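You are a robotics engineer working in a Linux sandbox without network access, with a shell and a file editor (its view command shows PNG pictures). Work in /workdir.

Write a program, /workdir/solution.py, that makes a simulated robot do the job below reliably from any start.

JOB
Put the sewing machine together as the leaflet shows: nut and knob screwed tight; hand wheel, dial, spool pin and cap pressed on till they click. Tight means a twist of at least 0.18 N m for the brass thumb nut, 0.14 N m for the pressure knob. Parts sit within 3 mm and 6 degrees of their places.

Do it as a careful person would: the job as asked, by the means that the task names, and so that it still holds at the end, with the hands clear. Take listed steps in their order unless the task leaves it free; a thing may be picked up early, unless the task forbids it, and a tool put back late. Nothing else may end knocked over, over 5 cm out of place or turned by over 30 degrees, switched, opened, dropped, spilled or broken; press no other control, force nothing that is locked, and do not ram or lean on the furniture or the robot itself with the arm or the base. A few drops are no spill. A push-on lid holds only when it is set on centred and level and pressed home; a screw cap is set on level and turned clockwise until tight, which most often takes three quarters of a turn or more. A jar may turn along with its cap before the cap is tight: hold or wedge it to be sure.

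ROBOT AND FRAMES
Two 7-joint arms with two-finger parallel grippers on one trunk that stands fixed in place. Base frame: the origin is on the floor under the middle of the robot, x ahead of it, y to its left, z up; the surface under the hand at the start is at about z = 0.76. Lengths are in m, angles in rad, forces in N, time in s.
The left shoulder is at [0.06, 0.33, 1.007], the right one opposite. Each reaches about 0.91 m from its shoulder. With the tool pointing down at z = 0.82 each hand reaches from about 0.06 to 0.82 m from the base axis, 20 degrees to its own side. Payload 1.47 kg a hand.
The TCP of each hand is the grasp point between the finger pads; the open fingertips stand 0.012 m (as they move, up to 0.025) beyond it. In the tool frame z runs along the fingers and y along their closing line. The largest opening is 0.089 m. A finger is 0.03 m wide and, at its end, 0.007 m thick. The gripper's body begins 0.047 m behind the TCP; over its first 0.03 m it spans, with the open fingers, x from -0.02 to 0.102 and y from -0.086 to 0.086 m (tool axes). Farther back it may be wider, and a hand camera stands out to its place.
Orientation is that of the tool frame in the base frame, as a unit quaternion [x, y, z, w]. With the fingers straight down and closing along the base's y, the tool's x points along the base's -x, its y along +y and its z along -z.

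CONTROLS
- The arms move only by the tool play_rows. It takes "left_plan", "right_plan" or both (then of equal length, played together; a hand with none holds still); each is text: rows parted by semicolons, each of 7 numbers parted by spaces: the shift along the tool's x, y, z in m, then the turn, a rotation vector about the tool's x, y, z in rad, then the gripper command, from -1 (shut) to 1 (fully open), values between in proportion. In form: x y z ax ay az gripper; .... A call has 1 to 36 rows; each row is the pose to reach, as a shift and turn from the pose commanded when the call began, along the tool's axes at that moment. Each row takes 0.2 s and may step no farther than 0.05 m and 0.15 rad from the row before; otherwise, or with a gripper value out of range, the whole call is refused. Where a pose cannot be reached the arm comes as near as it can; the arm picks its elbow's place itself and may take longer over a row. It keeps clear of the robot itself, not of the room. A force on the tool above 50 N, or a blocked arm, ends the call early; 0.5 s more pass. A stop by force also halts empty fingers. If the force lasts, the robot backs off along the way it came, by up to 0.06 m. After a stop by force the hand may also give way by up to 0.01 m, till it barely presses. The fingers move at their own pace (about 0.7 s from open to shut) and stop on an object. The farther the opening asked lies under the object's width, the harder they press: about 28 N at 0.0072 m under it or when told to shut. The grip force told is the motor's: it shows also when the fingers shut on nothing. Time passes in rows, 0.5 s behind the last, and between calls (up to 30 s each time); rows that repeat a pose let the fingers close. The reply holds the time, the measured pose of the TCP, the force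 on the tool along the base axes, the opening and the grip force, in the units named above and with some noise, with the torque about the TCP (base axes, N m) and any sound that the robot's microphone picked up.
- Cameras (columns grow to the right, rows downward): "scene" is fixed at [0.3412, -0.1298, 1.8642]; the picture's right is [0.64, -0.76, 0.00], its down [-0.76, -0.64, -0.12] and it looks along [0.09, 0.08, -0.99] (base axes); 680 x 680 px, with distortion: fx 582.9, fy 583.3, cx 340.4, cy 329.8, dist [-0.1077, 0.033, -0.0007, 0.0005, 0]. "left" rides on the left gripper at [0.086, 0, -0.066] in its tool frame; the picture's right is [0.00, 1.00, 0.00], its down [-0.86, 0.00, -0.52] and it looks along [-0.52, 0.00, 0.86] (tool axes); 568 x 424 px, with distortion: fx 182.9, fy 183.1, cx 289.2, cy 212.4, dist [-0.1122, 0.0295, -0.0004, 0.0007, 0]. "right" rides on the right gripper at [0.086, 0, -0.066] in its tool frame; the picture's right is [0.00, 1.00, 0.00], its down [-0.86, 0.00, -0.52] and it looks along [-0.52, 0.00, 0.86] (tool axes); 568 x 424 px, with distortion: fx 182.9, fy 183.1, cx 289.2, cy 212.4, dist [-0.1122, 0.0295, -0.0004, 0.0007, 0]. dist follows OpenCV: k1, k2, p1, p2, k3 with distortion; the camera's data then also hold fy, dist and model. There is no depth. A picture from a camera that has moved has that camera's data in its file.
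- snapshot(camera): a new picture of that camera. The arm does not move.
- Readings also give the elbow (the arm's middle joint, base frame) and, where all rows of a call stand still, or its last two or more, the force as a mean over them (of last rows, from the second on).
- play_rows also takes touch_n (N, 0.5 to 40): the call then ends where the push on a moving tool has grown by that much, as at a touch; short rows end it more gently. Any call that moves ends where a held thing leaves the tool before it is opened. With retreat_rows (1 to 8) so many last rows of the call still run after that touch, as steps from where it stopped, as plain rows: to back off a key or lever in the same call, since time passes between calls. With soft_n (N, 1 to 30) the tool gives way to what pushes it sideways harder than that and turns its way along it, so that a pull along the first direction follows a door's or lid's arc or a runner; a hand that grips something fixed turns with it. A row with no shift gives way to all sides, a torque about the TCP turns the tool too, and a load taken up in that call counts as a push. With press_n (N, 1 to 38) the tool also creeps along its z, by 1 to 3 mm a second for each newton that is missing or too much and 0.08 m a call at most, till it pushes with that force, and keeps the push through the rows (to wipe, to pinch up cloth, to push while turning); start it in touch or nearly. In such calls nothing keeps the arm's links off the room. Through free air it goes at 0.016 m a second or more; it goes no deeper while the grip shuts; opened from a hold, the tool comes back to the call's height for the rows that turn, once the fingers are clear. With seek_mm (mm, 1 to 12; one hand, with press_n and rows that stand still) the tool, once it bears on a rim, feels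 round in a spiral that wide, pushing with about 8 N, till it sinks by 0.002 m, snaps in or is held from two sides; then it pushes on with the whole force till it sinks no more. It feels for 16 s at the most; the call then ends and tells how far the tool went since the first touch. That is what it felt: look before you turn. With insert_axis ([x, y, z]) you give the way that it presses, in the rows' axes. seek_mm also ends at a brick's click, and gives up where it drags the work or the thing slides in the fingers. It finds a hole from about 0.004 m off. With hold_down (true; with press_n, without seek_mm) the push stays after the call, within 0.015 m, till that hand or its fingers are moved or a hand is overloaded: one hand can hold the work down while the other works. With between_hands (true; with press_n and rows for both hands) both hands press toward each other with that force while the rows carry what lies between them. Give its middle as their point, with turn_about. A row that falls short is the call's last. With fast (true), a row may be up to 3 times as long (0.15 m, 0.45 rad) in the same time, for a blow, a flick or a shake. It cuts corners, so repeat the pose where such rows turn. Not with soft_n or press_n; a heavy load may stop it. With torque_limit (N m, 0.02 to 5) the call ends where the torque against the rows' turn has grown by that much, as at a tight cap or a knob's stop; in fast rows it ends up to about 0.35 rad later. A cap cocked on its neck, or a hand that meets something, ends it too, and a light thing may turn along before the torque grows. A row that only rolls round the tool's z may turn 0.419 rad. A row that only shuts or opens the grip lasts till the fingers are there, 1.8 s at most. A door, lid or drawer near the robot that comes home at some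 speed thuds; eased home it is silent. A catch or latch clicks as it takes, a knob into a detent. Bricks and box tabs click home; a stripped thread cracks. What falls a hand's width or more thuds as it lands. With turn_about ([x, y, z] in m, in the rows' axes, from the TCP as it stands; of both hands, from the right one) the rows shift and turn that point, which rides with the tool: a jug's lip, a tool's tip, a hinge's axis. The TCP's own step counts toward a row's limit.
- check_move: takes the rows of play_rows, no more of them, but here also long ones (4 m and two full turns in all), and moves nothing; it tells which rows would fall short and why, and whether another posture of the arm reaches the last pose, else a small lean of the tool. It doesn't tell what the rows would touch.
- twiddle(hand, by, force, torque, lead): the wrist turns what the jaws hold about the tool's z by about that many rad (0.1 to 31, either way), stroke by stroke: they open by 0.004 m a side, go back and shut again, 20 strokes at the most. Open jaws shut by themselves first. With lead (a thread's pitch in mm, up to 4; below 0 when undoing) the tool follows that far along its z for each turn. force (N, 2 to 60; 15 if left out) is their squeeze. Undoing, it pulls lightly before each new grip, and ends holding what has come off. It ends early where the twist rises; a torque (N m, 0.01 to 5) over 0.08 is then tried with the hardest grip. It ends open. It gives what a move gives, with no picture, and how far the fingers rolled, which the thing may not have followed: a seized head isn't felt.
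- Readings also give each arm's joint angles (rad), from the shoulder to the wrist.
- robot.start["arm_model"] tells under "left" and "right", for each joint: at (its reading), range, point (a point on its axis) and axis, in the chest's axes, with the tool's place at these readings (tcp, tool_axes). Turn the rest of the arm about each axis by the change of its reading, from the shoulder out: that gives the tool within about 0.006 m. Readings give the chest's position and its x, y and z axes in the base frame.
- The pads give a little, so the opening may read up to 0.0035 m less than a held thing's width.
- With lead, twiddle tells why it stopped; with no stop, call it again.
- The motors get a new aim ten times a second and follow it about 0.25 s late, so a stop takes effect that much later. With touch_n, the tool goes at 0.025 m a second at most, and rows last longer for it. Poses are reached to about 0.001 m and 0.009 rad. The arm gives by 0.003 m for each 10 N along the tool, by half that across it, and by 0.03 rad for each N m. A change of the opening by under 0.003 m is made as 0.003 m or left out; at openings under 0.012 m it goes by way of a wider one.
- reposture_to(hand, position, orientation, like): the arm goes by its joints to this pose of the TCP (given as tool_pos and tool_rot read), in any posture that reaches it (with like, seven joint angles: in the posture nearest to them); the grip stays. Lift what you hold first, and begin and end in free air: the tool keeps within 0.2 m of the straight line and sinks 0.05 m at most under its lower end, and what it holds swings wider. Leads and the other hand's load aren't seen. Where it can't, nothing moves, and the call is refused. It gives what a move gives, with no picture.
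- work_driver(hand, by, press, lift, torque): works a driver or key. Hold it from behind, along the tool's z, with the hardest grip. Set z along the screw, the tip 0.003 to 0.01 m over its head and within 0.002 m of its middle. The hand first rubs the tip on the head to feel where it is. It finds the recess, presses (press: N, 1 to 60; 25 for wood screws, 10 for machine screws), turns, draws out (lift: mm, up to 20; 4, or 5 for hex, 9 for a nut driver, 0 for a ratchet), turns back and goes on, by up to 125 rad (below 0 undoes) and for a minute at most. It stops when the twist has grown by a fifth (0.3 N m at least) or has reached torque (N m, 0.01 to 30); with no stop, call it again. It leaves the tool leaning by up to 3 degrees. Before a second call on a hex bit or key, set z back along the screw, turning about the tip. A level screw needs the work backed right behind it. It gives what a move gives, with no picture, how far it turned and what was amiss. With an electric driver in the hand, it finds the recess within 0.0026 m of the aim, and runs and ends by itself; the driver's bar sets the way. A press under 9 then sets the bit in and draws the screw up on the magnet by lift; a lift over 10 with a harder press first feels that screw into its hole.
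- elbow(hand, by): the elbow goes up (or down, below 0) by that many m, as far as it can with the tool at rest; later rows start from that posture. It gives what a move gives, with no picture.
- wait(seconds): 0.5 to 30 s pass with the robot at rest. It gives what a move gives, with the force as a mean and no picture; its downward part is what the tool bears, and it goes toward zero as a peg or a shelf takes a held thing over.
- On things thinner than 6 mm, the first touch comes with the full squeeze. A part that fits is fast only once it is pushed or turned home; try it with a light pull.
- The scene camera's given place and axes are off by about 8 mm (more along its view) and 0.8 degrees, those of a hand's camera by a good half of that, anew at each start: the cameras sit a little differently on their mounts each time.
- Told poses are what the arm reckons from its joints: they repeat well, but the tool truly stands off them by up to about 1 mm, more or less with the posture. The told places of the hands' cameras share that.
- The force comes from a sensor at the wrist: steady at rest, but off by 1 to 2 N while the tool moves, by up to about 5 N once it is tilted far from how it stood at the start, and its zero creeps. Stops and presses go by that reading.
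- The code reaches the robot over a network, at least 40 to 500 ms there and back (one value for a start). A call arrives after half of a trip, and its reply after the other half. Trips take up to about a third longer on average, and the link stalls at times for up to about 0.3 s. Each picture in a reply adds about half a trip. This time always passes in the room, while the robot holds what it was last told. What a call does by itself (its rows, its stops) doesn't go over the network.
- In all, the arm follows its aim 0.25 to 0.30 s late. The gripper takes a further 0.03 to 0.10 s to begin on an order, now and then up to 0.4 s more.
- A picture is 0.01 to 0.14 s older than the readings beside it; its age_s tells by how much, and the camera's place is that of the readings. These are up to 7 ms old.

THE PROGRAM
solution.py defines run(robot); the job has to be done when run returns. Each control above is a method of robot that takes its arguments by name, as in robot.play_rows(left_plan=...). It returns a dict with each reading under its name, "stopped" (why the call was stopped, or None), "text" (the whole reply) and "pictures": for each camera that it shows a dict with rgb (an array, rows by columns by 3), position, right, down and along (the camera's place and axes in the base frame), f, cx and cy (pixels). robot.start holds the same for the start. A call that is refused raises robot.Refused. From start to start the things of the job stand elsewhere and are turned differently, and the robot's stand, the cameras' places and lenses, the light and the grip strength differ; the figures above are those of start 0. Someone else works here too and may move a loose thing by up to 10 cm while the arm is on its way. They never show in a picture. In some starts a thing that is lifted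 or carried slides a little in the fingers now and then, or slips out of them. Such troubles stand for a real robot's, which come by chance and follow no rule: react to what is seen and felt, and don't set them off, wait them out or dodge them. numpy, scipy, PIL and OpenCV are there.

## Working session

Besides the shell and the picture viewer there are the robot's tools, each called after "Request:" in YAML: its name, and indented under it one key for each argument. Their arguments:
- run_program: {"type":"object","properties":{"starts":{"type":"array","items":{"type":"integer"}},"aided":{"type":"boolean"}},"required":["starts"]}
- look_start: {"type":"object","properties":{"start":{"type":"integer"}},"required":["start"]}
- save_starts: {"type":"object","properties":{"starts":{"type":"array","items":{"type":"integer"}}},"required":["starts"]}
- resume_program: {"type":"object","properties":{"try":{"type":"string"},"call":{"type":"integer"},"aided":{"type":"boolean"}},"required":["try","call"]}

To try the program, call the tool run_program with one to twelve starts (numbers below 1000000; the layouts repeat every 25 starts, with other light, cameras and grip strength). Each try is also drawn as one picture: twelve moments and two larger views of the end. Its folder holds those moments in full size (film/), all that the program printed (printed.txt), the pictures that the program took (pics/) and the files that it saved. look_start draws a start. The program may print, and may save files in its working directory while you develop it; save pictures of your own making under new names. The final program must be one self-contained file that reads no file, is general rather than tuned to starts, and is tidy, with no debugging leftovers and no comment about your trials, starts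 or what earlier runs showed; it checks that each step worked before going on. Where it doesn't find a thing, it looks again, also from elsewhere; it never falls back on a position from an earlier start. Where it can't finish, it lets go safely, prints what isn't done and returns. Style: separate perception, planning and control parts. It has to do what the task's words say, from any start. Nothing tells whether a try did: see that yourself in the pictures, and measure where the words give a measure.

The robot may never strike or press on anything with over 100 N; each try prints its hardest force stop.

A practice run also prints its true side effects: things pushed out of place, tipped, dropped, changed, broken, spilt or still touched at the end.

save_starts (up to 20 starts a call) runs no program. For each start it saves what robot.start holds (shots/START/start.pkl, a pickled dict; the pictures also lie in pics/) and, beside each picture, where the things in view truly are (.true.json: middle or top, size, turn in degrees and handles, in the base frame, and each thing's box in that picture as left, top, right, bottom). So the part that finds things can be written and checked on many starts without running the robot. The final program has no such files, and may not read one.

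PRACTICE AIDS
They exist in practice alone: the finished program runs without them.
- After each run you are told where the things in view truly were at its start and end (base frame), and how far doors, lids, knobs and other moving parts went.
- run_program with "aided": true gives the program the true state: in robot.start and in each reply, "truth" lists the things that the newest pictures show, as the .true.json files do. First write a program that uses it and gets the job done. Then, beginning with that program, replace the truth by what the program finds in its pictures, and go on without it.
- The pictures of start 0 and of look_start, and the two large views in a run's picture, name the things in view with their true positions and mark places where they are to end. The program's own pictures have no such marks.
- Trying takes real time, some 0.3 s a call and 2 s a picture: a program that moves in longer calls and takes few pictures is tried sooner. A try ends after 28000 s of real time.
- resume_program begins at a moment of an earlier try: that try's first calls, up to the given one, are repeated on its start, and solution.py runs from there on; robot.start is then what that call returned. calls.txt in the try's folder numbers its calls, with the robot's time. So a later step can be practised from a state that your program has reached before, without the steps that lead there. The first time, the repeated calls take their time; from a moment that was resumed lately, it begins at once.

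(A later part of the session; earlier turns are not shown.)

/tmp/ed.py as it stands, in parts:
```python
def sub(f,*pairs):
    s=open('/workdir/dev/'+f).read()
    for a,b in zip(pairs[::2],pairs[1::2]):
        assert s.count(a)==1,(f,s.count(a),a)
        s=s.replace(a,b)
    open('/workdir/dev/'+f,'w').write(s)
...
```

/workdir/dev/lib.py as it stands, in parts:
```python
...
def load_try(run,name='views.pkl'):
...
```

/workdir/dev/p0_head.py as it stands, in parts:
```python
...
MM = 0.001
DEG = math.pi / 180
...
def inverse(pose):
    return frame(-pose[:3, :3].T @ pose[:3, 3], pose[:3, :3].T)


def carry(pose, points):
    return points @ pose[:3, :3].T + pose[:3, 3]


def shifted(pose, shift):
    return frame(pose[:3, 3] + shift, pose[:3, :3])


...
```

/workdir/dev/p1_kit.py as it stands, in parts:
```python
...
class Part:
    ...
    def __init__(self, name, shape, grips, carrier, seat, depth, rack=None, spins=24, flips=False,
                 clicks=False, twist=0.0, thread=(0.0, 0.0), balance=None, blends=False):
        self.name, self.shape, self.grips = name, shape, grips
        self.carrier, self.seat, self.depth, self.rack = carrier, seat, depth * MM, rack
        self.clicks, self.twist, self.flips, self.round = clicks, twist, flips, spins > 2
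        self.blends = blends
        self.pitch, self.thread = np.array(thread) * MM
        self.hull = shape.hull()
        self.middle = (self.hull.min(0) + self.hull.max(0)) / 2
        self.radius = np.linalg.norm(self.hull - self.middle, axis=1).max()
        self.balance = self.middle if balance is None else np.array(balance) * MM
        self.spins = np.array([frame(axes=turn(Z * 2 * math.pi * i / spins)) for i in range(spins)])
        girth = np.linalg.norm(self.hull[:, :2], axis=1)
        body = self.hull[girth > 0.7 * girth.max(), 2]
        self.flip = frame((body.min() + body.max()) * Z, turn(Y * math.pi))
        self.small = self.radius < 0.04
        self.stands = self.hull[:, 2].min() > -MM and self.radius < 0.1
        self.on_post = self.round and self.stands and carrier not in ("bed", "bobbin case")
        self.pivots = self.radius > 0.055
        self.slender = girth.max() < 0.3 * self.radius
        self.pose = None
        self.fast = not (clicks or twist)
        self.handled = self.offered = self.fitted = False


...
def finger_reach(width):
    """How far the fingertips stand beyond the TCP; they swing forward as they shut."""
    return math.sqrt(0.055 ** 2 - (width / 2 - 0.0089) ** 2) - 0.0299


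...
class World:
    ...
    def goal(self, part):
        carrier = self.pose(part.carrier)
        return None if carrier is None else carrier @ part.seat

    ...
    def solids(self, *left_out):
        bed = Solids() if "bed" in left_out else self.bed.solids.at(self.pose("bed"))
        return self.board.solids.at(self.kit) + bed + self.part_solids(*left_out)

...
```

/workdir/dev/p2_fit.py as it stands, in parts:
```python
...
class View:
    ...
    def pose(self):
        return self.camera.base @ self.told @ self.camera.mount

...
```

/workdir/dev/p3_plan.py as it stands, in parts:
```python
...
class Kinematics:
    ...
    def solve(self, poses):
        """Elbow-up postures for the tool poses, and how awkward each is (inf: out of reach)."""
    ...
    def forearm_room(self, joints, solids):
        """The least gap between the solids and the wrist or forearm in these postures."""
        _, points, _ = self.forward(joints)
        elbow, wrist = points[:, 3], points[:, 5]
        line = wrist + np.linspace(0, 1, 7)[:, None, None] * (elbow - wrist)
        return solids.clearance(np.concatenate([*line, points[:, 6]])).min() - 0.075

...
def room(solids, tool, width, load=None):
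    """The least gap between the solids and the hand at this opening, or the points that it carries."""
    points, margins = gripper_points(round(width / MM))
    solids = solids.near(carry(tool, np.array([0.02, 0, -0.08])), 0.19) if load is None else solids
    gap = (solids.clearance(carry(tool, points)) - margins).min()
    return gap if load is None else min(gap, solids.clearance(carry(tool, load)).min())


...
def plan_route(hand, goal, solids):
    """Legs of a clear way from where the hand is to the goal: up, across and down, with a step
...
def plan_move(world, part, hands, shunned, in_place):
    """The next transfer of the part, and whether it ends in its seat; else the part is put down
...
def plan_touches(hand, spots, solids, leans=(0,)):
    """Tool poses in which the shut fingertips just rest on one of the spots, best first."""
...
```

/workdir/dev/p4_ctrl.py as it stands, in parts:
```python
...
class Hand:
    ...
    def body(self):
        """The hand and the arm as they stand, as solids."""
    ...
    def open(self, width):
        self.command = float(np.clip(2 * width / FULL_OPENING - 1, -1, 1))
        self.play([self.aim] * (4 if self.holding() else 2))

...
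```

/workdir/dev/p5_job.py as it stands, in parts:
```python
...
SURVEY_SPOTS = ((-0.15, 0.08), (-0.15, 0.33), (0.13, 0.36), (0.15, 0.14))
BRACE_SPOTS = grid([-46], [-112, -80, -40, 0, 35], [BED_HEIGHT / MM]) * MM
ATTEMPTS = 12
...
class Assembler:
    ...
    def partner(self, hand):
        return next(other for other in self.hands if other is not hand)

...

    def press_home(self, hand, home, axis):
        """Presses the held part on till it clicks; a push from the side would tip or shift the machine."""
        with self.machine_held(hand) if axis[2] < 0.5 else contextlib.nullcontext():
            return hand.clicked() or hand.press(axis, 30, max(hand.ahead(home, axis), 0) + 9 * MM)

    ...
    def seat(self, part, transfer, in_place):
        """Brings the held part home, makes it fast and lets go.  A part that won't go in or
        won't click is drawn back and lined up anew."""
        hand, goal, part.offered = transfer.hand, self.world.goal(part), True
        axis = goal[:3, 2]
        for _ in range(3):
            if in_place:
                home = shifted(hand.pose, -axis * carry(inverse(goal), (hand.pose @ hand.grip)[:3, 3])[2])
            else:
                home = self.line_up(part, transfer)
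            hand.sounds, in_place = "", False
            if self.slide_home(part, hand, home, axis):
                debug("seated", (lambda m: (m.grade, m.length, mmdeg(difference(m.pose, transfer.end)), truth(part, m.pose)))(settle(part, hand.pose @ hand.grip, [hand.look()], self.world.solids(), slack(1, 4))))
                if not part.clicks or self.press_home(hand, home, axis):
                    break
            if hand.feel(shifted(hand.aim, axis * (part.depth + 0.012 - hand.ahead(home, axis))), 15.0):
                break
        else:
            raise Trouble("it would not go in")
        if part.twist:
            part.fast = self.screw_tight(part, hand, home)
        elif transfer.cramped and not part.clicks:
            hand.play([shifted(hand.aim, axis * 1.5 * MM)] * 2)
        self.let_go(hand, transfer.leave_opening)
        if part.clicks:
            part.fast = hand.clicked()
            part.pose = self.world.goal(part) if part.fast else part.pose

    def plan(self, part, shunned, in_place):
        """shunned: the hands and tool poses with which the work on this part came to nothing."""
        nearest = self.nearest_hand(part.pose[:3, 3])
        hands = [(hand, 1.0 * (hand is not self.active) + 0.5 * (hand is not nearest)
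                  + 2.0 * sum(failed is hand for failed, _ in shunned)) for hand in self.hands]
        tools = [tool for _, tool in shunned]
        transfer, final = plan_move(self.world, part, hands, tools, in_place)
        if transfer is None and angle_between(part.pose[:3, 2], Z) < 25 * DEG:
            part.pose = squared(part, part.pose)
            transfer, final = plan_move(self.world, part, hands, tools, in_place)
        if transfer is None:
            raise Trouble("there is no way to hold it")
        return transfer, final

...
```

```bash
cd /workdir; cat dev/p2_fit.py | sed -n 200,632p
```

```text
MOUNT_SLACK = slack((5, 5, 9), 0.6)


def fit_pose(shape, pose, views, stray, others=Solids(), spreads=(2.5, 1.2, 0.7), prior=None,
             camera=None):
    """The pose near the given one that lays the shape's edges on those of the pictures, straying
    little from the prior.  Where the views' camera is given, its mount is fitted as well."""
    prior = pose if prior is None else prior
    stiffness = linalg.block_diag(stray, MOUNT_SLACK) if camera else stray
    for spread in spreads:
        traces = traces_of(shape, pose, views, others, math.ceil(2.2 * spread + 0.5))
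        for narrowing in (1.0, 0.85, 0.7):
            back = difference(prior, pose)
            if camera:
                back = np.r_[back, difference(np.eye(4), camera.mount)]
            matrix, pull = stiffness.copy(), stiffness @ back
            for trace in traces:
                pixels, slopes = trace.slopes(pose, bool(camera))
                gap, support = trace.misses(pixels, spread * narrowing)
                weight = trace.weight * support / EDGE_NOISE ** 2
                matrix += slopes.T @ (slopes * weight[:, None])
                pull += slopes.T @ (weight * gap)
            step = np.linalg.solve(matrix, pull)
            pose = nudged(pose, step[:6])
            if camera:
                camera.mount = camera.mount @ nudged(np.eye(4), step[6:])
    return pose


def visible_skin(shape, pose, view, others, most=80):
    """Some of the skin samples that a view shows, their layers, and the pixels that each stands for."""
    eye = carry(inverse(pose), view.eye)
    sight = eye - shape.skin[:, :3]
    facing = dot(unit(sight), shape.skin[:, 3:6])
    index = np.flatnonzero(facing > 0.2)
    share = min(1, most / max(len(index), 1))
    index = index[np.arange(len(index)) * 0.618 % 1 <= share]
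    index = index[view.sees(carry(pose, shape.skin[index, :3]), shape.solids.at(pose) + others)]
    area = facing[index] * shape.skin[index, 6] * view.focal[0] ** 2 / dot(sight[index], sight[index])
    layers = [DIRECTIONS + list(PAINTS).index(paint) for paint in shape.paints[index]]
    return shape.skin[index, :3], np.array(layers, int), area / share


def look_up(view, points, layers):
    """The values of those layers of the view at the points; 0.4, for no news, outside of it."""
    pixels = view.project(points)
    inside = view.inside(pixels, 0)
    pixels = (pixels * inside[..., None] + 0.5).astype(int)
    return np.where(inside, view.layers()[layers, pixels[..., 1], pixels[..., 0]] / 255, 0.4)


SKIN_WEIGHT = 0.15


def sweep(shape, pose, shifts, views, others=Solids(), edges=True):
    """The evidence for the shape at the pose with each of the shifts."""
    evidence = np.zeros(len(shifts))
    for view in views:
        points, layers, weights = visible_skin(shape, pose, view, others, 60 if edges else 200)
        weights = weights * SKIN_WEIGHT
        if edges:
            trace = Trace(shape, pose, view, others)
            keep = slice(None, None, 1 + len(trace.points) // 90)
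            angles = np.arctan2(trace.normal[keep, 1], trace.normal[keep, 0])
            points = np.r_[points, trace.points[keep]]
            layers = np.r_[layers, np.round(angles / math.pi * DIRECTIONS).astype(int) % DIRECTIONS]
            weights = np.r_[weights, trace.weight[keep] * keep.step]
        evidence += (look_up(view, carry(pose, points) + shifts[:, None], layers) - 0.4) @ weights
    return evidence


def best_guess(shape, poses, shifts, views, others=Solids()):
    """That of the poses, with that of the shifts, for which there is the most evidence."""
    evidence = np.array([sweep(shape, pose, shifts, views, others) for pose in poses])
    pose, shift = np.unravel_index(evidence.argmax(), evidence.shape)
    return shifted(poses[pose], shifts[shift])


class Match:
    """How well the pictures bear out a shape at a pose."""

    def __init__(self, shape, pose, views, others=Solids()):
        self.pose = pose
        found = length = painted = area = 1e-9
        for trace in traces_of(shape, pose, views, others, 2):
            found += trace.weight @ trace.misses(trace.pixels, 0.7)[1]
            length += trace.weight.sum()
            points, layers, areas = visible_skin(shape, pose, trace.view, others)
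            painted += look_up(trace.view, carry(pose, points), layers) @ areas
            area += areas.sum()
        self.length = length
        self.edges, self.paint = found / (length + 1), painted / (area + 1)
        self.evidence = found - 0.4 * length + SKIN_WEIGHT * (painted - 0.4 * area)
        self.grade = 0.65 * (found + 10) / (length + 40) + 0.35 * min(self.paint, self.edges + 0.32)


def find_kit(world, views):
    """Where the kit roughly lies, by the colours of the board, the bed and the racked arm."""
    arm = world.parts["machine arm"]
    shape = Shape(10).joined(world.board, np.eye(4)).joined(world.bed, np.eye(4)).joined(arm.shape, arm.rack)
    up = np.flatnonzero(shape.skin[:, 5] > 0.9)
    chosen = np.concatenate([np.random.default_rng(0).choice(up[shape.paints[up] == paint], count)
                             for paint, count in (("cream", 50), ("hole", 15), ("teal", 35), ("wood", 40))])
    points = shape.skin[chosen, :3]
    layers = np.array([DIRECTIONS + list(PAINTS).index(paint) for paint in shape.paints[chosen]])
    centre, yaw = np.array([0.52, 0, TABLE_HEIGHT + BOARD_THICKNESS]), 0.0
    for reach, step, swing, pace in ((0.3, 0.02, 180, 10), (0.03, 0.005, 8, 2)):
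        places = centre + grid(np.arange(-reach, reach + MM, step), np.arange(-reach, reach + MM, step), [0])
        yaws = yaw + np.arange(-swing, swing + 1, pace) * DEG
        scores = np.array([sum(look_up(view, places[:, None] + points @ turn(Z * angle).T, layers).mean(1)
                               for view in views) / len(views) for angle in yaws])
        best = np.unravel_index(scores.argmax(), scores.shape)
        yaw, centre = yaws[best[0]], places[best[1]]
    return frame(centre, turn(Z * yaw))


def align_bed(world, views):
    """The bed's pose, sought round the kit's rough place."""
    shifts = grid(*[np.arange(-36, 37, 3) * MM] * 2, [0])
    turned = [world.kit @ frame(axes=turn(Z * angle * DEG)) for angle in np.arange(-7.5, 8, 1.5)]
    start = best_guess(world.bed, turned, shifts, views)
    return fit_pose(world.bed, start, views, slack((3, 3, 0.1), (0.02, 0.02, 2)))


def measure_white(world, views):
    """The colour that a camera gives the bed's top."""
    top = world.bed.skin[(world.bed.paints == "cream") & (world.bed.skin[:, 5] > 0.9), :3]
    points = carry(world.kit, top)
    colours = [sample(view.maps()[0], view.project(points))[view.sees(points, world.solids())] for view in views]
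    return np.percentile(np.concatenate(colours), 70, axis=0)


def fit_mount(shape, pose, views, spot, others):
    """Finds a shape in each of a hand's pictures by itself, then the camera's mount and the
    shape's pose on which they all agree at the spot."""
    camera = views[0].camera
    shifts = grid(*[np.arange(-26, 27, 2) * MM] * 2, np.arange(-20, 21, 4) * MM)
    effects, misses = [], []
    for view in views:
        start = best_guess(shape, [pose], shifts, [view], others)
        seen = carry(fit_pose(shape, start, [view], slack(3, 1), others), spot)
        axes = view.pose[:3, :3]
        effects.append(np.c_[np.eye(3), -axes, -np.cross(axes.T, seen - view.eye).T])
        misses.append(seen - carry(pose, spot))
    effects, misses, trust = np.array(effects), np.array(misses), np.full(len(views), MM ** -2)
    for _ in range(8):
        matrix = linalg.block_diag(np.eye(3) / 0.01 ** 2, MOUNT_SLACK) + np.einsum("n,nki,nkj->ij", trust, effects, effects)
        step = np.linalg.solve(matrix, np.einsum("n,nki,nk->i", trust, effects, misses))
        trust = 1 / (MM ** 2 + np.sum(np.square(effects @ step - misses), 1) / 2)
    camera.mount = camera.mount @ nudged(np.eye(4), step[3:])
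    return fit_pose(shape, shifted(pose, step[:3]), views, slack(5, (0.1, 0.1, 2)), others,
                    (3, 2, 1.2, 0.8), camera=camera)


def attitudes(part, upright):
    """The ways in which a part may lie: on its seat, or else leaning or fallen over."""
    pace = np.clip(2.5 * MM / part.radius, 5 * DEG, 15 * DEG)
    sweep_ = 2 * math.pi / len(part.spins)
    yaws = [0.0] if part.round else np.arange(0, sweep_ - 0.01, pace if upright else 1.5 * pace)
    if upright:
        return [turn(Z * yaw) for yaw in yaws]
    if part.round:
        leans = [(16, 6), (32, 10), (50, 14), (70, 16), (90, 20)] if part.small else [(20, 8), (65, 24), (92, 48), (115, 24)]
        leans += [(125, 12), (155, 6), (180, 1)] * (not part.flips)
        return [turn(heading(2 * math.pi * i / count) * lean * DEG) for lean, count in leans for i in range(count)]
    leans = [(22, 6), (45, 8)] if part.small else [(16, 4)]
    tilts = [turn(heading(2 * math.pi * i / count) * lean * DEG) for lean, count in leans for i in range(count)]
    overturned = [turn(Y * math.pi), turn(Y * math.pi / 2), turn(-Y * math.pi / 2)]
    if part.small:
        overturned += [turn(X * math.pi / 2), turn(-X * math.pi / 2)]
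    else:
        overturned += [tilt @ over for tilt in tilts for over in overturned[:1 if part.stands else 3]]
    return [turn(Z * yaw) @ axes for yaw in yaws for axes in tilts + overturned] + [
        turn(Z * (yaw + math.pi)) @ axes for yaw in yaws for axes in overturned if len(part.spins) == 2]


def best_views(views, spot, solids, count):
    """The views that show a spot best: near ones, from different sides."""
    around = spot + 0.012 * np.array([X, Y, Z, -X, -Y])
    costs = np.array([math.log(np.linalg.norm(view.eye - spot)) + 3 * (1 - view.sees(around, solids).mean())
                      for view in views])
    sides, chosen = unit([view.eye - spot for view in views]), []
    while len(chosen) < count and costs.min(initial=1) < 0.6:
        chosen.append(views[costs.argmin()])
        costs += 0.6 * np.exp(-np.sum(np.square(sides - sides[costs.argmin()]), 1) / 0.15)
        costs[views.index(chosen[-1])] = np.inf
    return chosen


def settle(part, pose, views, others, stray=None, spreads=(2.0, 1.2, 0.7)):
    """Fits the part near a pose and tells how well it matches.  Long straight edges count for
    less, since other things have them too."""
    stray = slack(4, 8) if stray is None else stray
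    match = Match(part.shape, fit_pose(part.shape, pose, views, stray, others, spreads), views, others)
    match.grade -= 0.0 if part.small or part.round else 0.08
    return match


def squared(part, pose):
    """The pose after the part is turned about its middle till its axis is plumb or level."""
    axis = pose[:3, 2]
    axes = turn_between(axis, axis * ((0, 0, 1) if abs(axis[2]) > 0.7 else (1, 1, 0))) @ pose[:3, :3]
    return frame(carry(pose, part.middle) - axes @ part.middle, axes)


def levelled(part, match, views, others):
    """A part that seems to stand or lie nearly square is taken as square, if that fits about as well."""
    pose = squared(part, match.pose)
    if angle_between(pose[:3, 2], match.pose[:3, 2]) > 9 * DEG or part.radius > 0.07:
        return match
    level = settle(part, pose, views, others, slack(3, (0.02, 0.02, 5)), (1.2, 0.7))
    return level if level.evidence > match.evidence - 0.05 * match.length else match


def right_way_up(part, match, views, others):
    """The match, or that of the part turned over or round, if that fits clearly better."""
    if part.flips or part.radius > 0.1:
        return match
    about = frame(part.middle, turn(Z * math.pi)) @ frame(-part.middle)
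    changes = [part.flip] + [about, about @ part.flip] * (len(part.spins) == 1)
    rivals = [levelled(part, settle(part, match.pose @ change, views, others), views, others) for change in changes]
    return max([match] + rivals, key=lambda rival: rival.evidence - 0.2 * rival.length * (not part.small)
               + 0.015 * rival.pose[2, 2] * match.length)


def grounded(world, part, match, views, others):
    """The height of a small part that rests on the board or the table is known better than
    pictures tell it."""
    hull = carry(match.pose, part.hull)
    lowest = hull[hull[:, 2] < hull[:, 2].min() + MM]
    gap = hull[:, 2].min() - np.median(world.floor(lowest))
    if not part.small or abs(gap) > 3 * MM or world.over_bed(lowest).any():
        return match
    rested = settle(part, shifted(match.pose, -0.8 * gap * Z), views, others, slack((2, 2, 0.02), (0.02, 0.02, 2)), (1.2, 0.7))
    rested.grade = max(rested.grade, match.grade)
    return rested


def well_seen(part):
    """Whether one picture tells the part's depth and tilt."""
    return not (part.small or part.round)


def revised(part, pose, match, views, others):
    """The match's pose in place of the pose believed so far, if the pictures call for that."""
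    gain = match.evidence - Match(part.shape, pose, views, others).evidence
    return match.pose if match.grade > FAINT and (well_seen(part) or gain > 0.12 * match.length) else pose


def recognise(part, spot, floors, views, others, upright):
    """The best match of the part with its middle near the spot and its underside between the floors."""
    step = np.clip(part.radius / 11, 1.5 * MM, 5 * MM)
    pieces = [view.window(spot, part.radius + 8 * step, 0.7 * step) for view in views]
    shifts = grid(*[np.arange(-6, 7) * step] * 2, np.arange(0, np.ptp(floors) + 2 * MM, max(step, 3 * MM)))
    options = []
    for axes in attitudes(part, upright):
        pose = frame(np.r_[(spot - axes @ part.middle)[:2], min(floors) - (part.hull @ axes[2]).min()], axes)
        evidence = sweep(part.shape, pose, shifts, pieces, others)
        options.append((evidence.max(), shifted(pose, shifts[evidence.argmax()])))
    options.sort(key=lambda option: -option[0])
    rough = [fit_pose(part.shape, pose, pieces, slack(4, 8), others, (1.5, 1.0)) for _, pose in options[:4]]
    best = max((settle(part, pose, views, others) for pose in rough), key=lambda match: match.evidence)
    return levelled(part, best, views, others)


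def follow_part(part, pose, views, others, reach=4.5 * MM):
    """The best match of a part that lies about as it did, up to the reach away."""
    pieces = [view.window(carry(pose, part.middle), part.radius + 2 * reach, reach / 4) for view in views]
    shifts = grid(*[np.linspace(-reach, reach, 7)] * 3)
    start = best_guess(part.shape, [pose], shifts, pieces, others)
    return max((settle(part, guess, views, others) for guess in (pose, start)), key=lambda match: match.evidence)


def settle_load(part, tool, pose, view, others):
    """Fits a held part near a pose; the pads let it slide and swing, but only between them."""
    stray = slack((0.3, 0.3, 3), 1e3) + slack((1e3, 0.3, 1e3), (0.7, 4, 0.7), tool[:3, :3])
    return settle(part, pose, [view], others, stray)


def follow_load(part, tool, grip, view, others):
    """The best match of a held part, which may have sunk or swung between the fingers."""
    pose, pads = tool @ grip, carry(tool, Z * 0.015)
    shifts, angles = np.outer(np.arange(-4, 13, 1.5) * MM, -way_out(tool)), range(-18, 19, 3)
    kept = settle_load(part, tool, pose, view, others)
    if well_seen(part) and kept.grade < LIKELY:
        shifts, angles = grid(np.arange(-12, 13, 2), [0], np.arange(-12, 13, 2)) @ tool[:3, :3].T * MM, range(-40, 41, 2)
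    swings = [frame(pads, turn(tool[:3, 1] * angle * DEG)) @ frame(-pads) @ pose for angle in angles]
    slid = settle_load(part, tool, best_guess(part.shape, swings, shifts, [view], others), view, others)
    return slid if slid.grade > kept.grade + 0.05 and slid.evidence > kept.evidence else kept


def follow_assembly(world, name, views, stray, others=Solids()):
    """The best match of the bed or a part, with all that is fitted to it, near its last pose."""
    shape, pose = world.assembly(name), world.pose(name)
    match = Match(shape, fit_pose(shape, pose, views, stray, others, (2.0, 1.2, 0.7)), views, others)
    if match.grade > LIKELY:
        return match
    shifts = grid(*[np.arange(-15, 16, 1.5) * MM] * 2, [0])
    turned = [pose @ frame(axes=turn(Z * angle * DEG)) for angle in range(-6, 7)]
    pose = fit_pose(shape, best_guess(shape, turned, shifts, views, others), views,
                    slack((2, 2, 0.1), (0.01, 0.01, 1)), others)
    moved = Match(shape, pose, views, others)
    return moved if moved.grade > match.grade + 0.05 else match


def identify(world, part, spot, views, upright):
    """The best match of a part that lies loose near the spot, upright or not."""
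    others = world.solids(part.name).near(spot, 0.3)
    views = best_views(views, spot, others, 4)
    floors = world.floor(spot + grid(*[np.linspace(-1, 1, 7) * 0.8 * part.radius] * 2, [0]))
    floors = floors[np.abs(floors - np.median(floors)) < 0.02] if part.small else floors[floors < spot[2]]
    if not views or not len(floors):
        return Match(part.shape, frame(spot), [])
    return recognise(part, spot, floors, views, others, upright)


class Chart:
    """Pictures merged into one flat map of the table, to tell where a part is worth looking for."""

    CELL = 3 * MM

    def __init__(self, world, views, solids):
        xs, ys = np.arange(-0.24, 0.35, self.CELL), np.arange(-0.54, 0.54, self.CELL)
        places = carry(world.kit, grid(xs, ys, [0]))
        places[:, 2] = world.floor(places) + 10 * MM
        self.places = places.reshape(len(xs), len(ys), 3)
        coarse, colours, weights = self.places[1::3, 1::3], 0.0, 1e-3
        for view in views:
            seen = view.sees(coarse.reshape(-1, 3), solids).reshape(coarse.shape[:2])
            seen = cv2.resize(np.float32(seen), self.places.shape[1::-1]) > 0.9
            sight = self.places - view.eye
            weight = (seen * sight[..., 2] ** 4 / dot(sight, sight) ** 5)[..., None]
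            colours += weight * sample(view.maps()[0], view.project(self.places)) / view.camera.white
            weights += weight
        self.seen = weights[..., 0] > 20
        tone = np.array(tones(colours / weights, 1.0), np.float32)
        self.paints = {paint: paint_match(tone, paint) for paint in PAINTS}
        self.tone = tone / np.float32([0.2, 0.2, 0.45])[:, None, None]
        outside = np.maximum(np.abs(grid(xs, ys)) - [0.17, 0.34], 0).max(1)
        on_bed = places[:, 2] > world.kit[2, 3] + 0.025
        self.likely = (1 / (1 + (outside / 0.15) ** 2) - 0.3 * on_bed).reshape(self.seen.shape) * (xs > -0.21)[:, None]

    def _at(self, layers, offset):
        return np.roll(layers, tuple(-np.round(offset[:2] / self.CELL).astype(int)), (-2, -1))

    def _contrast(self, inside, outside, inner, outer):
        """For each pair of offsets and each place, how unlike the two are there (0 to 1)."""
        power = np.array([np.where(self._at(self.seen, b), np.square(self._at(inside, a) - self._at(outside, b)).sum(0), 0.7)
                          for a, b in zip(inner, outer)])
        return power / (1 + power)

    def _small(self, part, match, rays):
        def blurred(layers):
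            return ndimage.gaussian_filter(layers, 4 * MM / self.CELL, axes=(-2, -1))
        tone = blurred(self.tone)
        mottle = np.sqrt(np.maximum(blurred(np.square(self.tone)) - np.square(tone), 0).sum(0, keepdims=True))
        features = np.r_[tone, 1.5 * mottle]
        contrast = self._contrast(features, features, 0 * rays, (part.radius + 8 * MM) * rays)
        across = np.maximum(*np.split(contrast, 2)).min(0)
        return blurred(np.sqrt(across * contrast.mean(0)) * np.sqrt(blurred(match)))

    def _large(self, part, match, rays):
        if not part.stands:
            return ndimage.gaussian_filter(match, 0.3 * part.radius / self.CELL)
        half = np.ptp(part.hull, axis=0) / 2 * [1, 1, 0]
        rim = rays / np.abs(rays).max(1, keepdims=True)
        scores = []
        for yaw in np.arange(0, 180, 7.5) * DEG:
            inner, outer = ((rim * half + np.trunc(rim * 1.01) * step) @ turn(Z * yaw) for step in (-6 * MM, 6 * MM))
            contrast = np.exp(np.log(0.05 + self._contrast(self.tone, self.tone, inner, outer)).mean(0))
            scores.append(contrast * np.mean([self._at(match, offset) for offset in inner], 0))
        return np.max(scores, 0)

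    def spots(self, part, known):
        """Likely places of the part's middle, away from the known solids, each with a score."""
        areas, paints = part.shape.skin[:, 6], part.shape.paints
        match = self.seen * np.max([self.paints[paint] for paint in set(paints)
                                    if areas[paints == paint].sum() > 0.25 * areas.sum()], 0)
        rays = np.array([heading(angle) for angle in np.arange(16) * math.pi / 8])
        score = (self._small if part.round or part.small else self._large)(part, match, rays) * self.likely
        peaks = (score == ndimage.maximum_filter(score, round(1.6 * part.radius / self.CELL))) & (score > 0.1)
        rows = np.c_[self.places[peaks], score[peaks]]
        return rows[known.clearance(rows[:, :3]) > 4 * MM]


class Search:
    """A set of pictures in which parts are looked for.  Glare can hide a part in one picture, so
    halves of the set are charted as well as the whole."""

    def __init__(self, world, views):
        self.world, self.views = world, views
        solids = world.solids(*[part.name for part in world.parts.values() if not part.fitted and part.radius < 0.1])
        self.charts = [Chart(world, some, solids) for some in (views, views[::2], views[1::2]) if some]

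    def spots(self, part, count):
        known = self.world.part_solids(part.name)
        rows = np.concatenate([chart.spots(part, known) - [0, 0, 0, 0.1 * (chart is not self.charts[0])]
                               for chart in self.charts])
        rows, chosen = rows[part.handled | ~self.world.over_bed(rows[:, :3])], []
        for row in rows[np.argsort(-rows[:, 3])]:
            if all(np.linalg.norm(row[:2] - other[:2]) > 0.5 * part.radius for other in chosen):
                chosen.append(row)
            if len(chosen) == count:
                break
        return [(row[:3], row[3]) for row in chosen]

    def matches(self, part, count, fallen, enough=LIKELY):
        """Matches of the part, best first: standing at so many spots, then fallen over at so
        many of those that promised most, till one is good enough."""
        matches, promising = [], []

        def try_spot(spot, upright):
            match = identify(self.world, part, spot, self.views, upright)
            matches.extend([match] * bool(self.world.allows(part, match.pose)))
            return match.grade

        def best():
            return max((match.grade for match in matches), default=0.0)

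        for spot, score in self.spots(part, count):
            if best() < LIKELY:
                promising.append((try_spot(spot, True) + 0.5 * score, spot))
        for rank, (_, spot) in enumerate(sorted(promising, key=lambda pair: -pair[0])[:fallen]):
            if best() < (enough if rank else LIKELY):
                try_spot(spot, False)
        distinct = []
        for match in sorted(matches, key=lambda match: -match.grade):
            middle = carry(match.pose, part.middle)
            if all(np.linalg.norm(middle - carry(other.pose, part.middle)) > part.radius for other in distinct):
                distinct.append(match)
        return distinct
```

```bash
cd /workdir; export OMP_NUM_THREADS=1; cat > /tmp/t51.py <<'EOF'
exec(open('/workdir/dev/lib.py').read())
for run,st in (('021_start113','state_479.pkl'),('021_start109','state_431.pkl'),('021_start111','state_454.pkl'),('021_start103',None),('021_start106',None),('021_start110',None),('021_start112',None)):
    import os
    if st is None:
        sts=sorted(glob.glob(f'/workdir/runs/{run}/state_*.pkl'),key=lambda f:int(f.split('_')[-1][:-4])); st=os.path.basename(sts[10])
    a,n=load_try(run,st); w=a.world
    print(run,n,list(vars(a.hands[0])) if run.endswith('113') else '')
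    for name in ('tension dial','hand wheel'):
        p=w.parts[name]
        tr,fin=plan_move(w,p,[(h,0) for h in a.hands],[],False)
        h=tr.hand; helper=a.partner(h)
        tool=tr.end@tr.hold
        h.told=inverse(h.camera.base)@tool; h.joints=h.kinematics.solve(tool[None])[0][0]; h.width=tr.width
        helper.told=inverse(helper.camera.base)@helper.rest; helper.aim=helper.rest; helper.joints=helper.kinematics.solve(helper.rest[None])[0][0]; helper.width=0.001
        helper.neighbour=h.body(); p.pose=None; solids=w.solids()
        t=time.process_time()
        T=plan_touches(helper,carry(w.pose('bed'),BRACE_SPOTS),solids,(0,15*DEG,30*DEG))[:9:4]
        print(' ',name,h.side,round(time.process_time()-t,1))
        for T0 in T:
            t=time.process_time()
            r=plan_route(helper,shifted(T0,Z*.015),solids)
            j=helper.kinematics.solve(T0[None])
            print('    ',carry(inverse(w.kit),T0[:3,3]+T0[:3,2]*finger_reach(0))/MM,T0[:3,2],'room',round(room(solids,shifted(T0,Z*.012),0)/MM,1),'nb',round(room(helper.neighbour,T0,0)/MM),'fore',round(helper.kinematics.forearm_room(j[0],helper.neighbour)/MM),'strain',j[1],'route',r and [len(l) for l in r],round(time.process_time()-t,1))
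        helper.neighbour=h.berth
        p.pose=w.goal(p); p.fitted=True
EOF
python /tmp/t51.py
```

```text
021_start113 479 ['robot', 'side', 'kinematics', 'camera', 'load', 'grip', 'pictured_grip', 'command', 'offset', 'sounds', 'told', 'joints', 'width', 'force', 'reply', 'first_view', 'aim', 'rest', 'foot', 'berth', 'neighbour', 'held_width']
  tension dial left 5.9
     [ -45.96 -112.23   44.32] [ 0.18  0.18 -0.97] room 8.7 nb 59 fore 52 strain [0.17] route [49] 0.1
     [ -45.96 -112.23   46.15] [ 0.    0.5  -0.87] room 12.0 nb 90 fore 100 strain [0.9] route [53] 0.1
     [ -45.96 -112.23   47.54] [ 0.5  -0.   -0.87] room 12.0 nb 59 fore 56 strain [0.67] route [122, 3] 0.2
  hand wheel right 6.8
     [-45.71  34.77  47.61] [ 0.5  -0.   -0.87] room 9.5 nb 77 fore 78 strain [1.38] route [50, 8] 0.1
     [-45.71  34.77  47.89] [ 0.35 -0.35 -0.87] room 10.6 nb 108 fore 114 strain [1.71] route [61, 5] 0.4
     [-45.71  34.77  47.61] [ 0.5  -0.   -0.87] room 12.0 nb 84 fore 78 strain [1.38] route [140, 8] 0.2
021_start109 431 
  tension dial left 4.6
     [ -46.36 -111.     44.23] [ 0.18  0.18 -0.97] room 8.7 nb 59 fore 52 strain [0.49] route [52] 0.1
     [ -46.36 -111.     46.05] [ 0.    0.5  -0.87] room 12.0 nb 91 fore 100 strain [0.89] route [52] 0.1
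     [ -46.36 -111.01   47.73] [ 0.5  -0.   -0.87] room 12.0 nb 57 fore 56 strain [0.73] route [87, 3] 0.1
  hand wheel right 4.9
     [-45.28  35.99  43.91] [ 0.26 -0.   -0.97] room 8.8 nb 62 fore 53 strain [0.08] route [152, 8] 0.2
     [-45.28  35.99  47.53] [ 0.5  -0.   -0.87] room 12.0 nb 83 fore 77 strain [1.43] route [140, 11] 0.2
     [-45.28  35.99  48.3 ] [ 0.5  -0.   -0.87] room 12.0 nb 87 fore 77 strain [1.41] route [156, 11] 0.2
021_start111 454 
  tension dial right 5.9
     [ -46.12 -111.36   43.54] [ 0.35  0.35 -0.87] room 12.0 nb 67 fore -10 strain [0.3] route None 0.3
     [ -46.12 -111.36   47.82] [ 0.35  0.35 -0.87] room 12.0 nb 60 fore -13 strain [0.3] route None 0.3
     [ -46.12 -111.36   48.31] [ 0.35  0.35 -0.87] room 12.0 nb 64 fore -13 strain [0.3] route None 0.3
  hand wheel right 4.6
     [-46.41  35.64  47.42] [ 0.5  -0.   -0.87] room 9.9 nb 77 fore 77 strain [0.66] route [46, 11] 0.1
     [-46.41  35.64  48.19] [ 0.5  -0.   -0.87] room 12.0 nb 87 fore 77 strain [0.66] route [143, 11] 0.2
     [-46.34   0.64  47.73] [ 0.5  -0.   -0.87] room 12.0 nb 54 fore 52 strain [0.59] route [94, 11] 0.1
021_start103 505 
  tension dial right 4.5
     [ -46.07 -112.69   47.75] [ 0.5  -0.   -0.87] room 11.4 nb 44 fore -12 strain [0.51] route None 0.7
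     [ -46.07 -112.69   48.24] [ 0.5  -0.   -0.87] room 12.0 nb 39 fore -11 strain [0.51] route None 0.8
     [ -46.07 -112.69   46.08] [ 0.35  0.35 -0.87] room 12.0 nb 63 fore -23 strain [0.21] route None 0.3
  hand wheel right 4.6
     [-45.63  34.31  47.61] [ 0.5  -0.   -0.87] room 9.6 nb 77 fore 77 strain [0.81] route [46, 11] 0.1
     [-45.63  34.31  47.61] [ 0.5  -0.   -0.87] room 12.0 nb 83 fore 77 strain [0.81] route [126, 11] 0.1
     [-45.74  -0.69  47.86] [ 0.5  -0.   -0.87] room 12.0 nb 53 fore 51 strain [0.73] route [92, 11] 0.1
021_start106 548 
  tension dial right 4.0
     [ -46.21 -112.03   43.48] [ 0.5  -0.   -0.87] room 12.0 nb 60 fore 6 strain [0.38] route None 0.4
     [ -46.21 -112.03   48.25] [ 0.5  -0.   -0.87] room 12.0 nb 59 fore 2 strain [0.37] route None 0.3
     [ -46.21 -112.03   48.25] [ 0.5  -0.   -0.87] room 12.0 nb 59 fore 2 strain [0.37] route None 0.4
  hand wheel right 4.2
     [-45.87  34.97  47.47] [ 0.5  -0.   -0.87] room 9.3 nb 77 fore 77 strain [0.61] route [43, 11] 0.2
     [-45.87  34.97  48.23] [ 0.5  -0.   -0.87] room 12.0 nb 87 fore 77 strain [0.6] route [146, 11] 0.2
     [-45.95  -0.03  47.47] [ 0.5  -0.   -0.87] room 12.0 nb 55 fore 51 strain [0.54] route [129, 11] 0.2
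021_start110 458 
  tension dial right 4.4
     [ -45.7  -111.5    43.54] [ 0.35  0.35 -0.87] room 12.0 nb 69 fore -15 strain [0.22] route None 0.3
     [ -45.7  -111.5    47.82] [ 0.5  -0.   -0.87] room 12.0 nb 45 fore -9 strain [0.48] route [153, 8, 17] 0.5
     [ -45.7  -111.5    48.31] [ 0.5  -0.   -0.87] room 12.0 nb 40 fore -9 strain [0.44] route [109, 11, 17] 0.5
  hand wheel right 4.5
     [-45.83  35.5   43.97] [ 0.26 -0.   -0.97] room 8.6 nb 64 fore 55 strain [0.07] route [146, 8] 0.1
     [-45.83  35.5   47.58] [ 0.5  -0.   -0.87] room 12.0 nb 86 fore 79 strain [0.74] route [133, 11] 0.1
     [-45.8    0.5   47.85] [ 0.5  -0.   -0.87] room 12.0 nb 55 fore 54 strain [0.64] route [97, 8] 0.2
021_start112 439 
  tension dial right 4.2
     [ -46.09 -111.61   43.33] [ 0.35  0.35 -0.87] room 12.0 nb 67 fore -16 strain [0.22] route None 0.3
     [ -46.1  -111.62   47.61] [ 0.5  -0.   -0.87] room 12.0 nb 44 fore -10 strain [0.48] route [153, 8, 17] 0.5
     [ -46.1  -111.62   45.93] [ 0.35  0.35 -0.87] room 12.0 nb 72 fore -18 strain [0.22] route None 0.3
  hand wheel right 5.0
     [-46.19  35.39  43.8 ] [ 0.26 -0.   -0.97] room 8.5 nb 62 fore 54 strain [0.07] route [146, 8] 0.1
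     [-46.19  35.38  47.42] [ 0.5  -0.   -0.87] room 12.0 nb 84 fore 78 strain [0.76] route [133, 11] 0.2
     [-46.19  35.38  48.19] [ 0.35 -0.35 -0.87] room 12.0 nb 995 fore 114 strain [2.] route [60, 6, 5] 0.3
```

```bash
cd /workdir; export OMP_NUM_THREADS=1; sed -i 's/BRACE_SPOTS = grid(\[-46\], \[-112, -80, -40, 0, 35\]/BRACE_SPOTS = grid([-46], [-112, -70, 0, 35, 125]/' dev/p5_job.py; sed -i "s/for name in ('tension dial','hand wheel'):/for name in ('tension dial',):/; s/(('021_start113','state_479.pkl'),('021_start109','state_431.pkl'),/(/" /tmp/t51.py; python /tmp/t51.py
```

```text
021_start111 454 
  tension dial right 6.7
     [-46.59 125.64  45.96] [-0.   -0.5  -0.87] room 11.5 nb 50 fore 57 strain [0.56] route [48] 0.1
     [-46.59 125.64  45.96] [-0.   -0.5  -0.87] room 12.0 nb 44 fore 57 strain [0.6] route [48] 0.1
     [-46.59 125.64  45.96] [-0.   -0.5  -0.87] room 12.0 nb 43 fore 57 strain [0.56] route [79] 0.1
021_start103 505 
  tension dial right 4.7
     [-45.37 124.31  46.3 ] [-0.   -0.5  -0.87] room 10.7 nb 49 fore 56 strain [0.58] route [51] 0.1
     [-45.37 124.31  43.7 ] [-0.   -0.5  -0.87] room 10.5 nb 53 fore 56 strain [1.95] route [60] 0.1
     [-45.37 124.31  46.3 ] [-0.   -0.5  -0.87] room 12.0 nb 42 fore 56 strain [0.58] route [79, 3] 0.2
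021_start106 548 
  tension dial right 4.6
     [ -46.21 -112.03   43.48] [ 0.5  -0.   -0.87] room 12.0 nb 60 fore 6 strain [0.38] route None 0.4
     [-45.66 124.97  46.06] [-0.   -0.5  -0.87] room 11.3 nb 32 fore 37 strain [0.5] route [47] 0.1
     [ -46.21 -112.03   47.76] [ 0.5  -0.   -0.87] room 12.0 nb 60 fore 3 strain [0.37] route None 0.4
021_start110 458 
  tension dial right 4.5
     [-45.92 125.5   46.21] [-0.   -0.5  -0.87] room 11.1 nb 50 fore 57 strain [0.47] route [50] 0.1
     [-45.92 125.5   43.61] [-0.   -0.5  -0.87] room 11.0 nb 54 fore 57 strain [2.12] route [61] 0.1
     [-45.91 125.5   47.89] [-0.   -0.5  -0.87] room 11.3 nb 43 fore 57 strain [0.46] route [37] 0.1
021_start112 439 
  tension dial right 5.0
     [-46.25 125.38  46.08] [-0.   -0.5  -0.87] room 11.5 nb 50 fore 56 strain [0.47] route [50] 0.1
     [-46.25 125.39  43.48] [-0.   -0.5  -0.87] room 11.5 nb 54 fore 56 strain [2.07] route [60] 0.1
     [-46.25 125.38  46.08] [ 0.35 -0.35 -0.87] room 12.0 nb 50 fore 48 strain [1.66] route [60] 0.1
```

```bash
cd /workdir; cat > /tmp/e4.py <<'EOF'
exec(open('/tmp/ed.py').read())
sub('p1_kit.py',"        self.slender =","        self.sideways = seat[2, 2] < 0.5\n        self.slender =")
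sub('p5_job.py',"+ 0.5 * (hand is not nearest)","+ (3.0 if part.sideways else 0.5) * (hand is not nearest)")
sub('p5_job.py',"[:9:4]:","[:30:5]:")
sub('p5_job.py',"def press_home(self, hand, home, axis):","def press_home(self, part, hand, home, axis):")
sub('p5_job.py',"if axis[2] < 0.5 else contextlib","if part.sideways else contextlib")
sub('p5_job.py',"self.press_home(hand, home, axis)","self.press_home(part, hand, home, axis)")
EOF
cat /tmp/ed.py; python /tmp/e4.py; cat dev/build.sh; echo '{"until":"hand wheel","state":"021_start113/state_479.pkl"}' > dev/cfg.json; dev/build.sh q_dev.py
```

```text
def sub(f,*pairs):
    s=open('/workdir/dev/'+f).read()
    for a,b in zip(pairs[::2],pairs[1::2]):
        assert s.count(a)==1,(f,s.count(a),a)
        s=s.replace(a,b)
    open('/workdir/dev/'+f,'w').write(s)
def swap(f,start,end,new):
    s=open('/workdir/dev/'+f).read()
    assert s.count(start)==1,(f,s.count(start),start)
    i=s.index(start); j=s.index(end,i+1) if end else len(s)
    open('/workdir/dev/'+f,'w').write(s[:i]+new+s[j:])
#!/bin/bash
cd /workdir/dev; cat p[0-9]*.py "$@" > ../solution.py; python -m py_compile ../solution.py && wc -l ../solution.py
2741 ../solution.py
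```

Request:
resume_program:
  try: "021_start113"
  call: 479
  aided: true

```text
start 113: the program ran to its end; ended at 1661 s after 104 calls; force stops 0; side effects: none; picture: runs/022_start113/film.png
truly, at the start (base frame, m): feed dog middle [0.617, 0.428, 0.777], turned -5.0 degrees; bobbin case middle [0.412, 0.254, 0.773], turned -104.0 degrees; pink bobbin middle [0.418, 0.35, 0.775], turned 65.0 degrees; pink bobbin middle [0.359, 0.275, 0.766], turned -14.0 degrees; needle plate middle [0.655, 0.295, 0.785], turned -90.0 degrees; machine arm middle [0.689, 0.099, 0.834], turned -90.0 degrees; top cover middle [0.431, 0.137, 0.79], turned -91.0 degrees; needle bar middle [0.665, 0.38, 0.836], turned -90.0 degrees; felt pad middle [0.43, -0.1, 0.779], turned -90.0 degrees; pink cotton reel middle [0.611, -0.22, 0.789], turned -132.0 degrees; brass thumb nut middle [0.374, -0.059, 0.769], turned -103.0 degrees; pressure knob middle [0.7, 0.435, 0.777], turned -138.0 degrees; hand wheel middle [0.666, -0.118, 0.805], turned -180.0 degrees; tension dial middle [0.425, 0.3, 0.783], turned -90.0 degrees; spool pin middle [0.665, -0.185, 0.805], turned -90.0 degrees; spool cap middle [0.417, -0.008, 0.775], turned -65.0 degrees
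truly, at the end (base frame, m): pink bobbin middle [0.359, 0.275, 0.766], turned -14.0 degrees; needle plate middle [0.55, 0.186, 0.813], turned -90.0 degrees; machine arm middle [0.572, 0.1, 0.874], turned -91.0 degrees; top cover middle [0.571, 0.076, 0.937], turned -91.0 degrees; needle bar middle [0.558, 0.187, 0.884], turned -92.0 degrees; felt pad middle [0.43, -0.1, 0.779], turned -90.0 degrees; pink cotton reel middle [0.557, -0.212, 0.789], turned -124.0 degrees; brass thumb nut middle [0.569, 0.016, 0.941], turned -98.0 degrees; pressure knob middle [0.588, 0.186, 0.938], turned 48.0 degrees; hand wheel middle [0.568, -0.01, 0.899], turned 179.0 degrees; tension dial middle [0.544, 0.122, 0.904], turned -91.0 degrees; spool pin middle [0.57, 0.068, 0.959], turned -61.0 degrees; spool cap middle [0.417, -0.008, 0.775], turned -65.0 degrees
```

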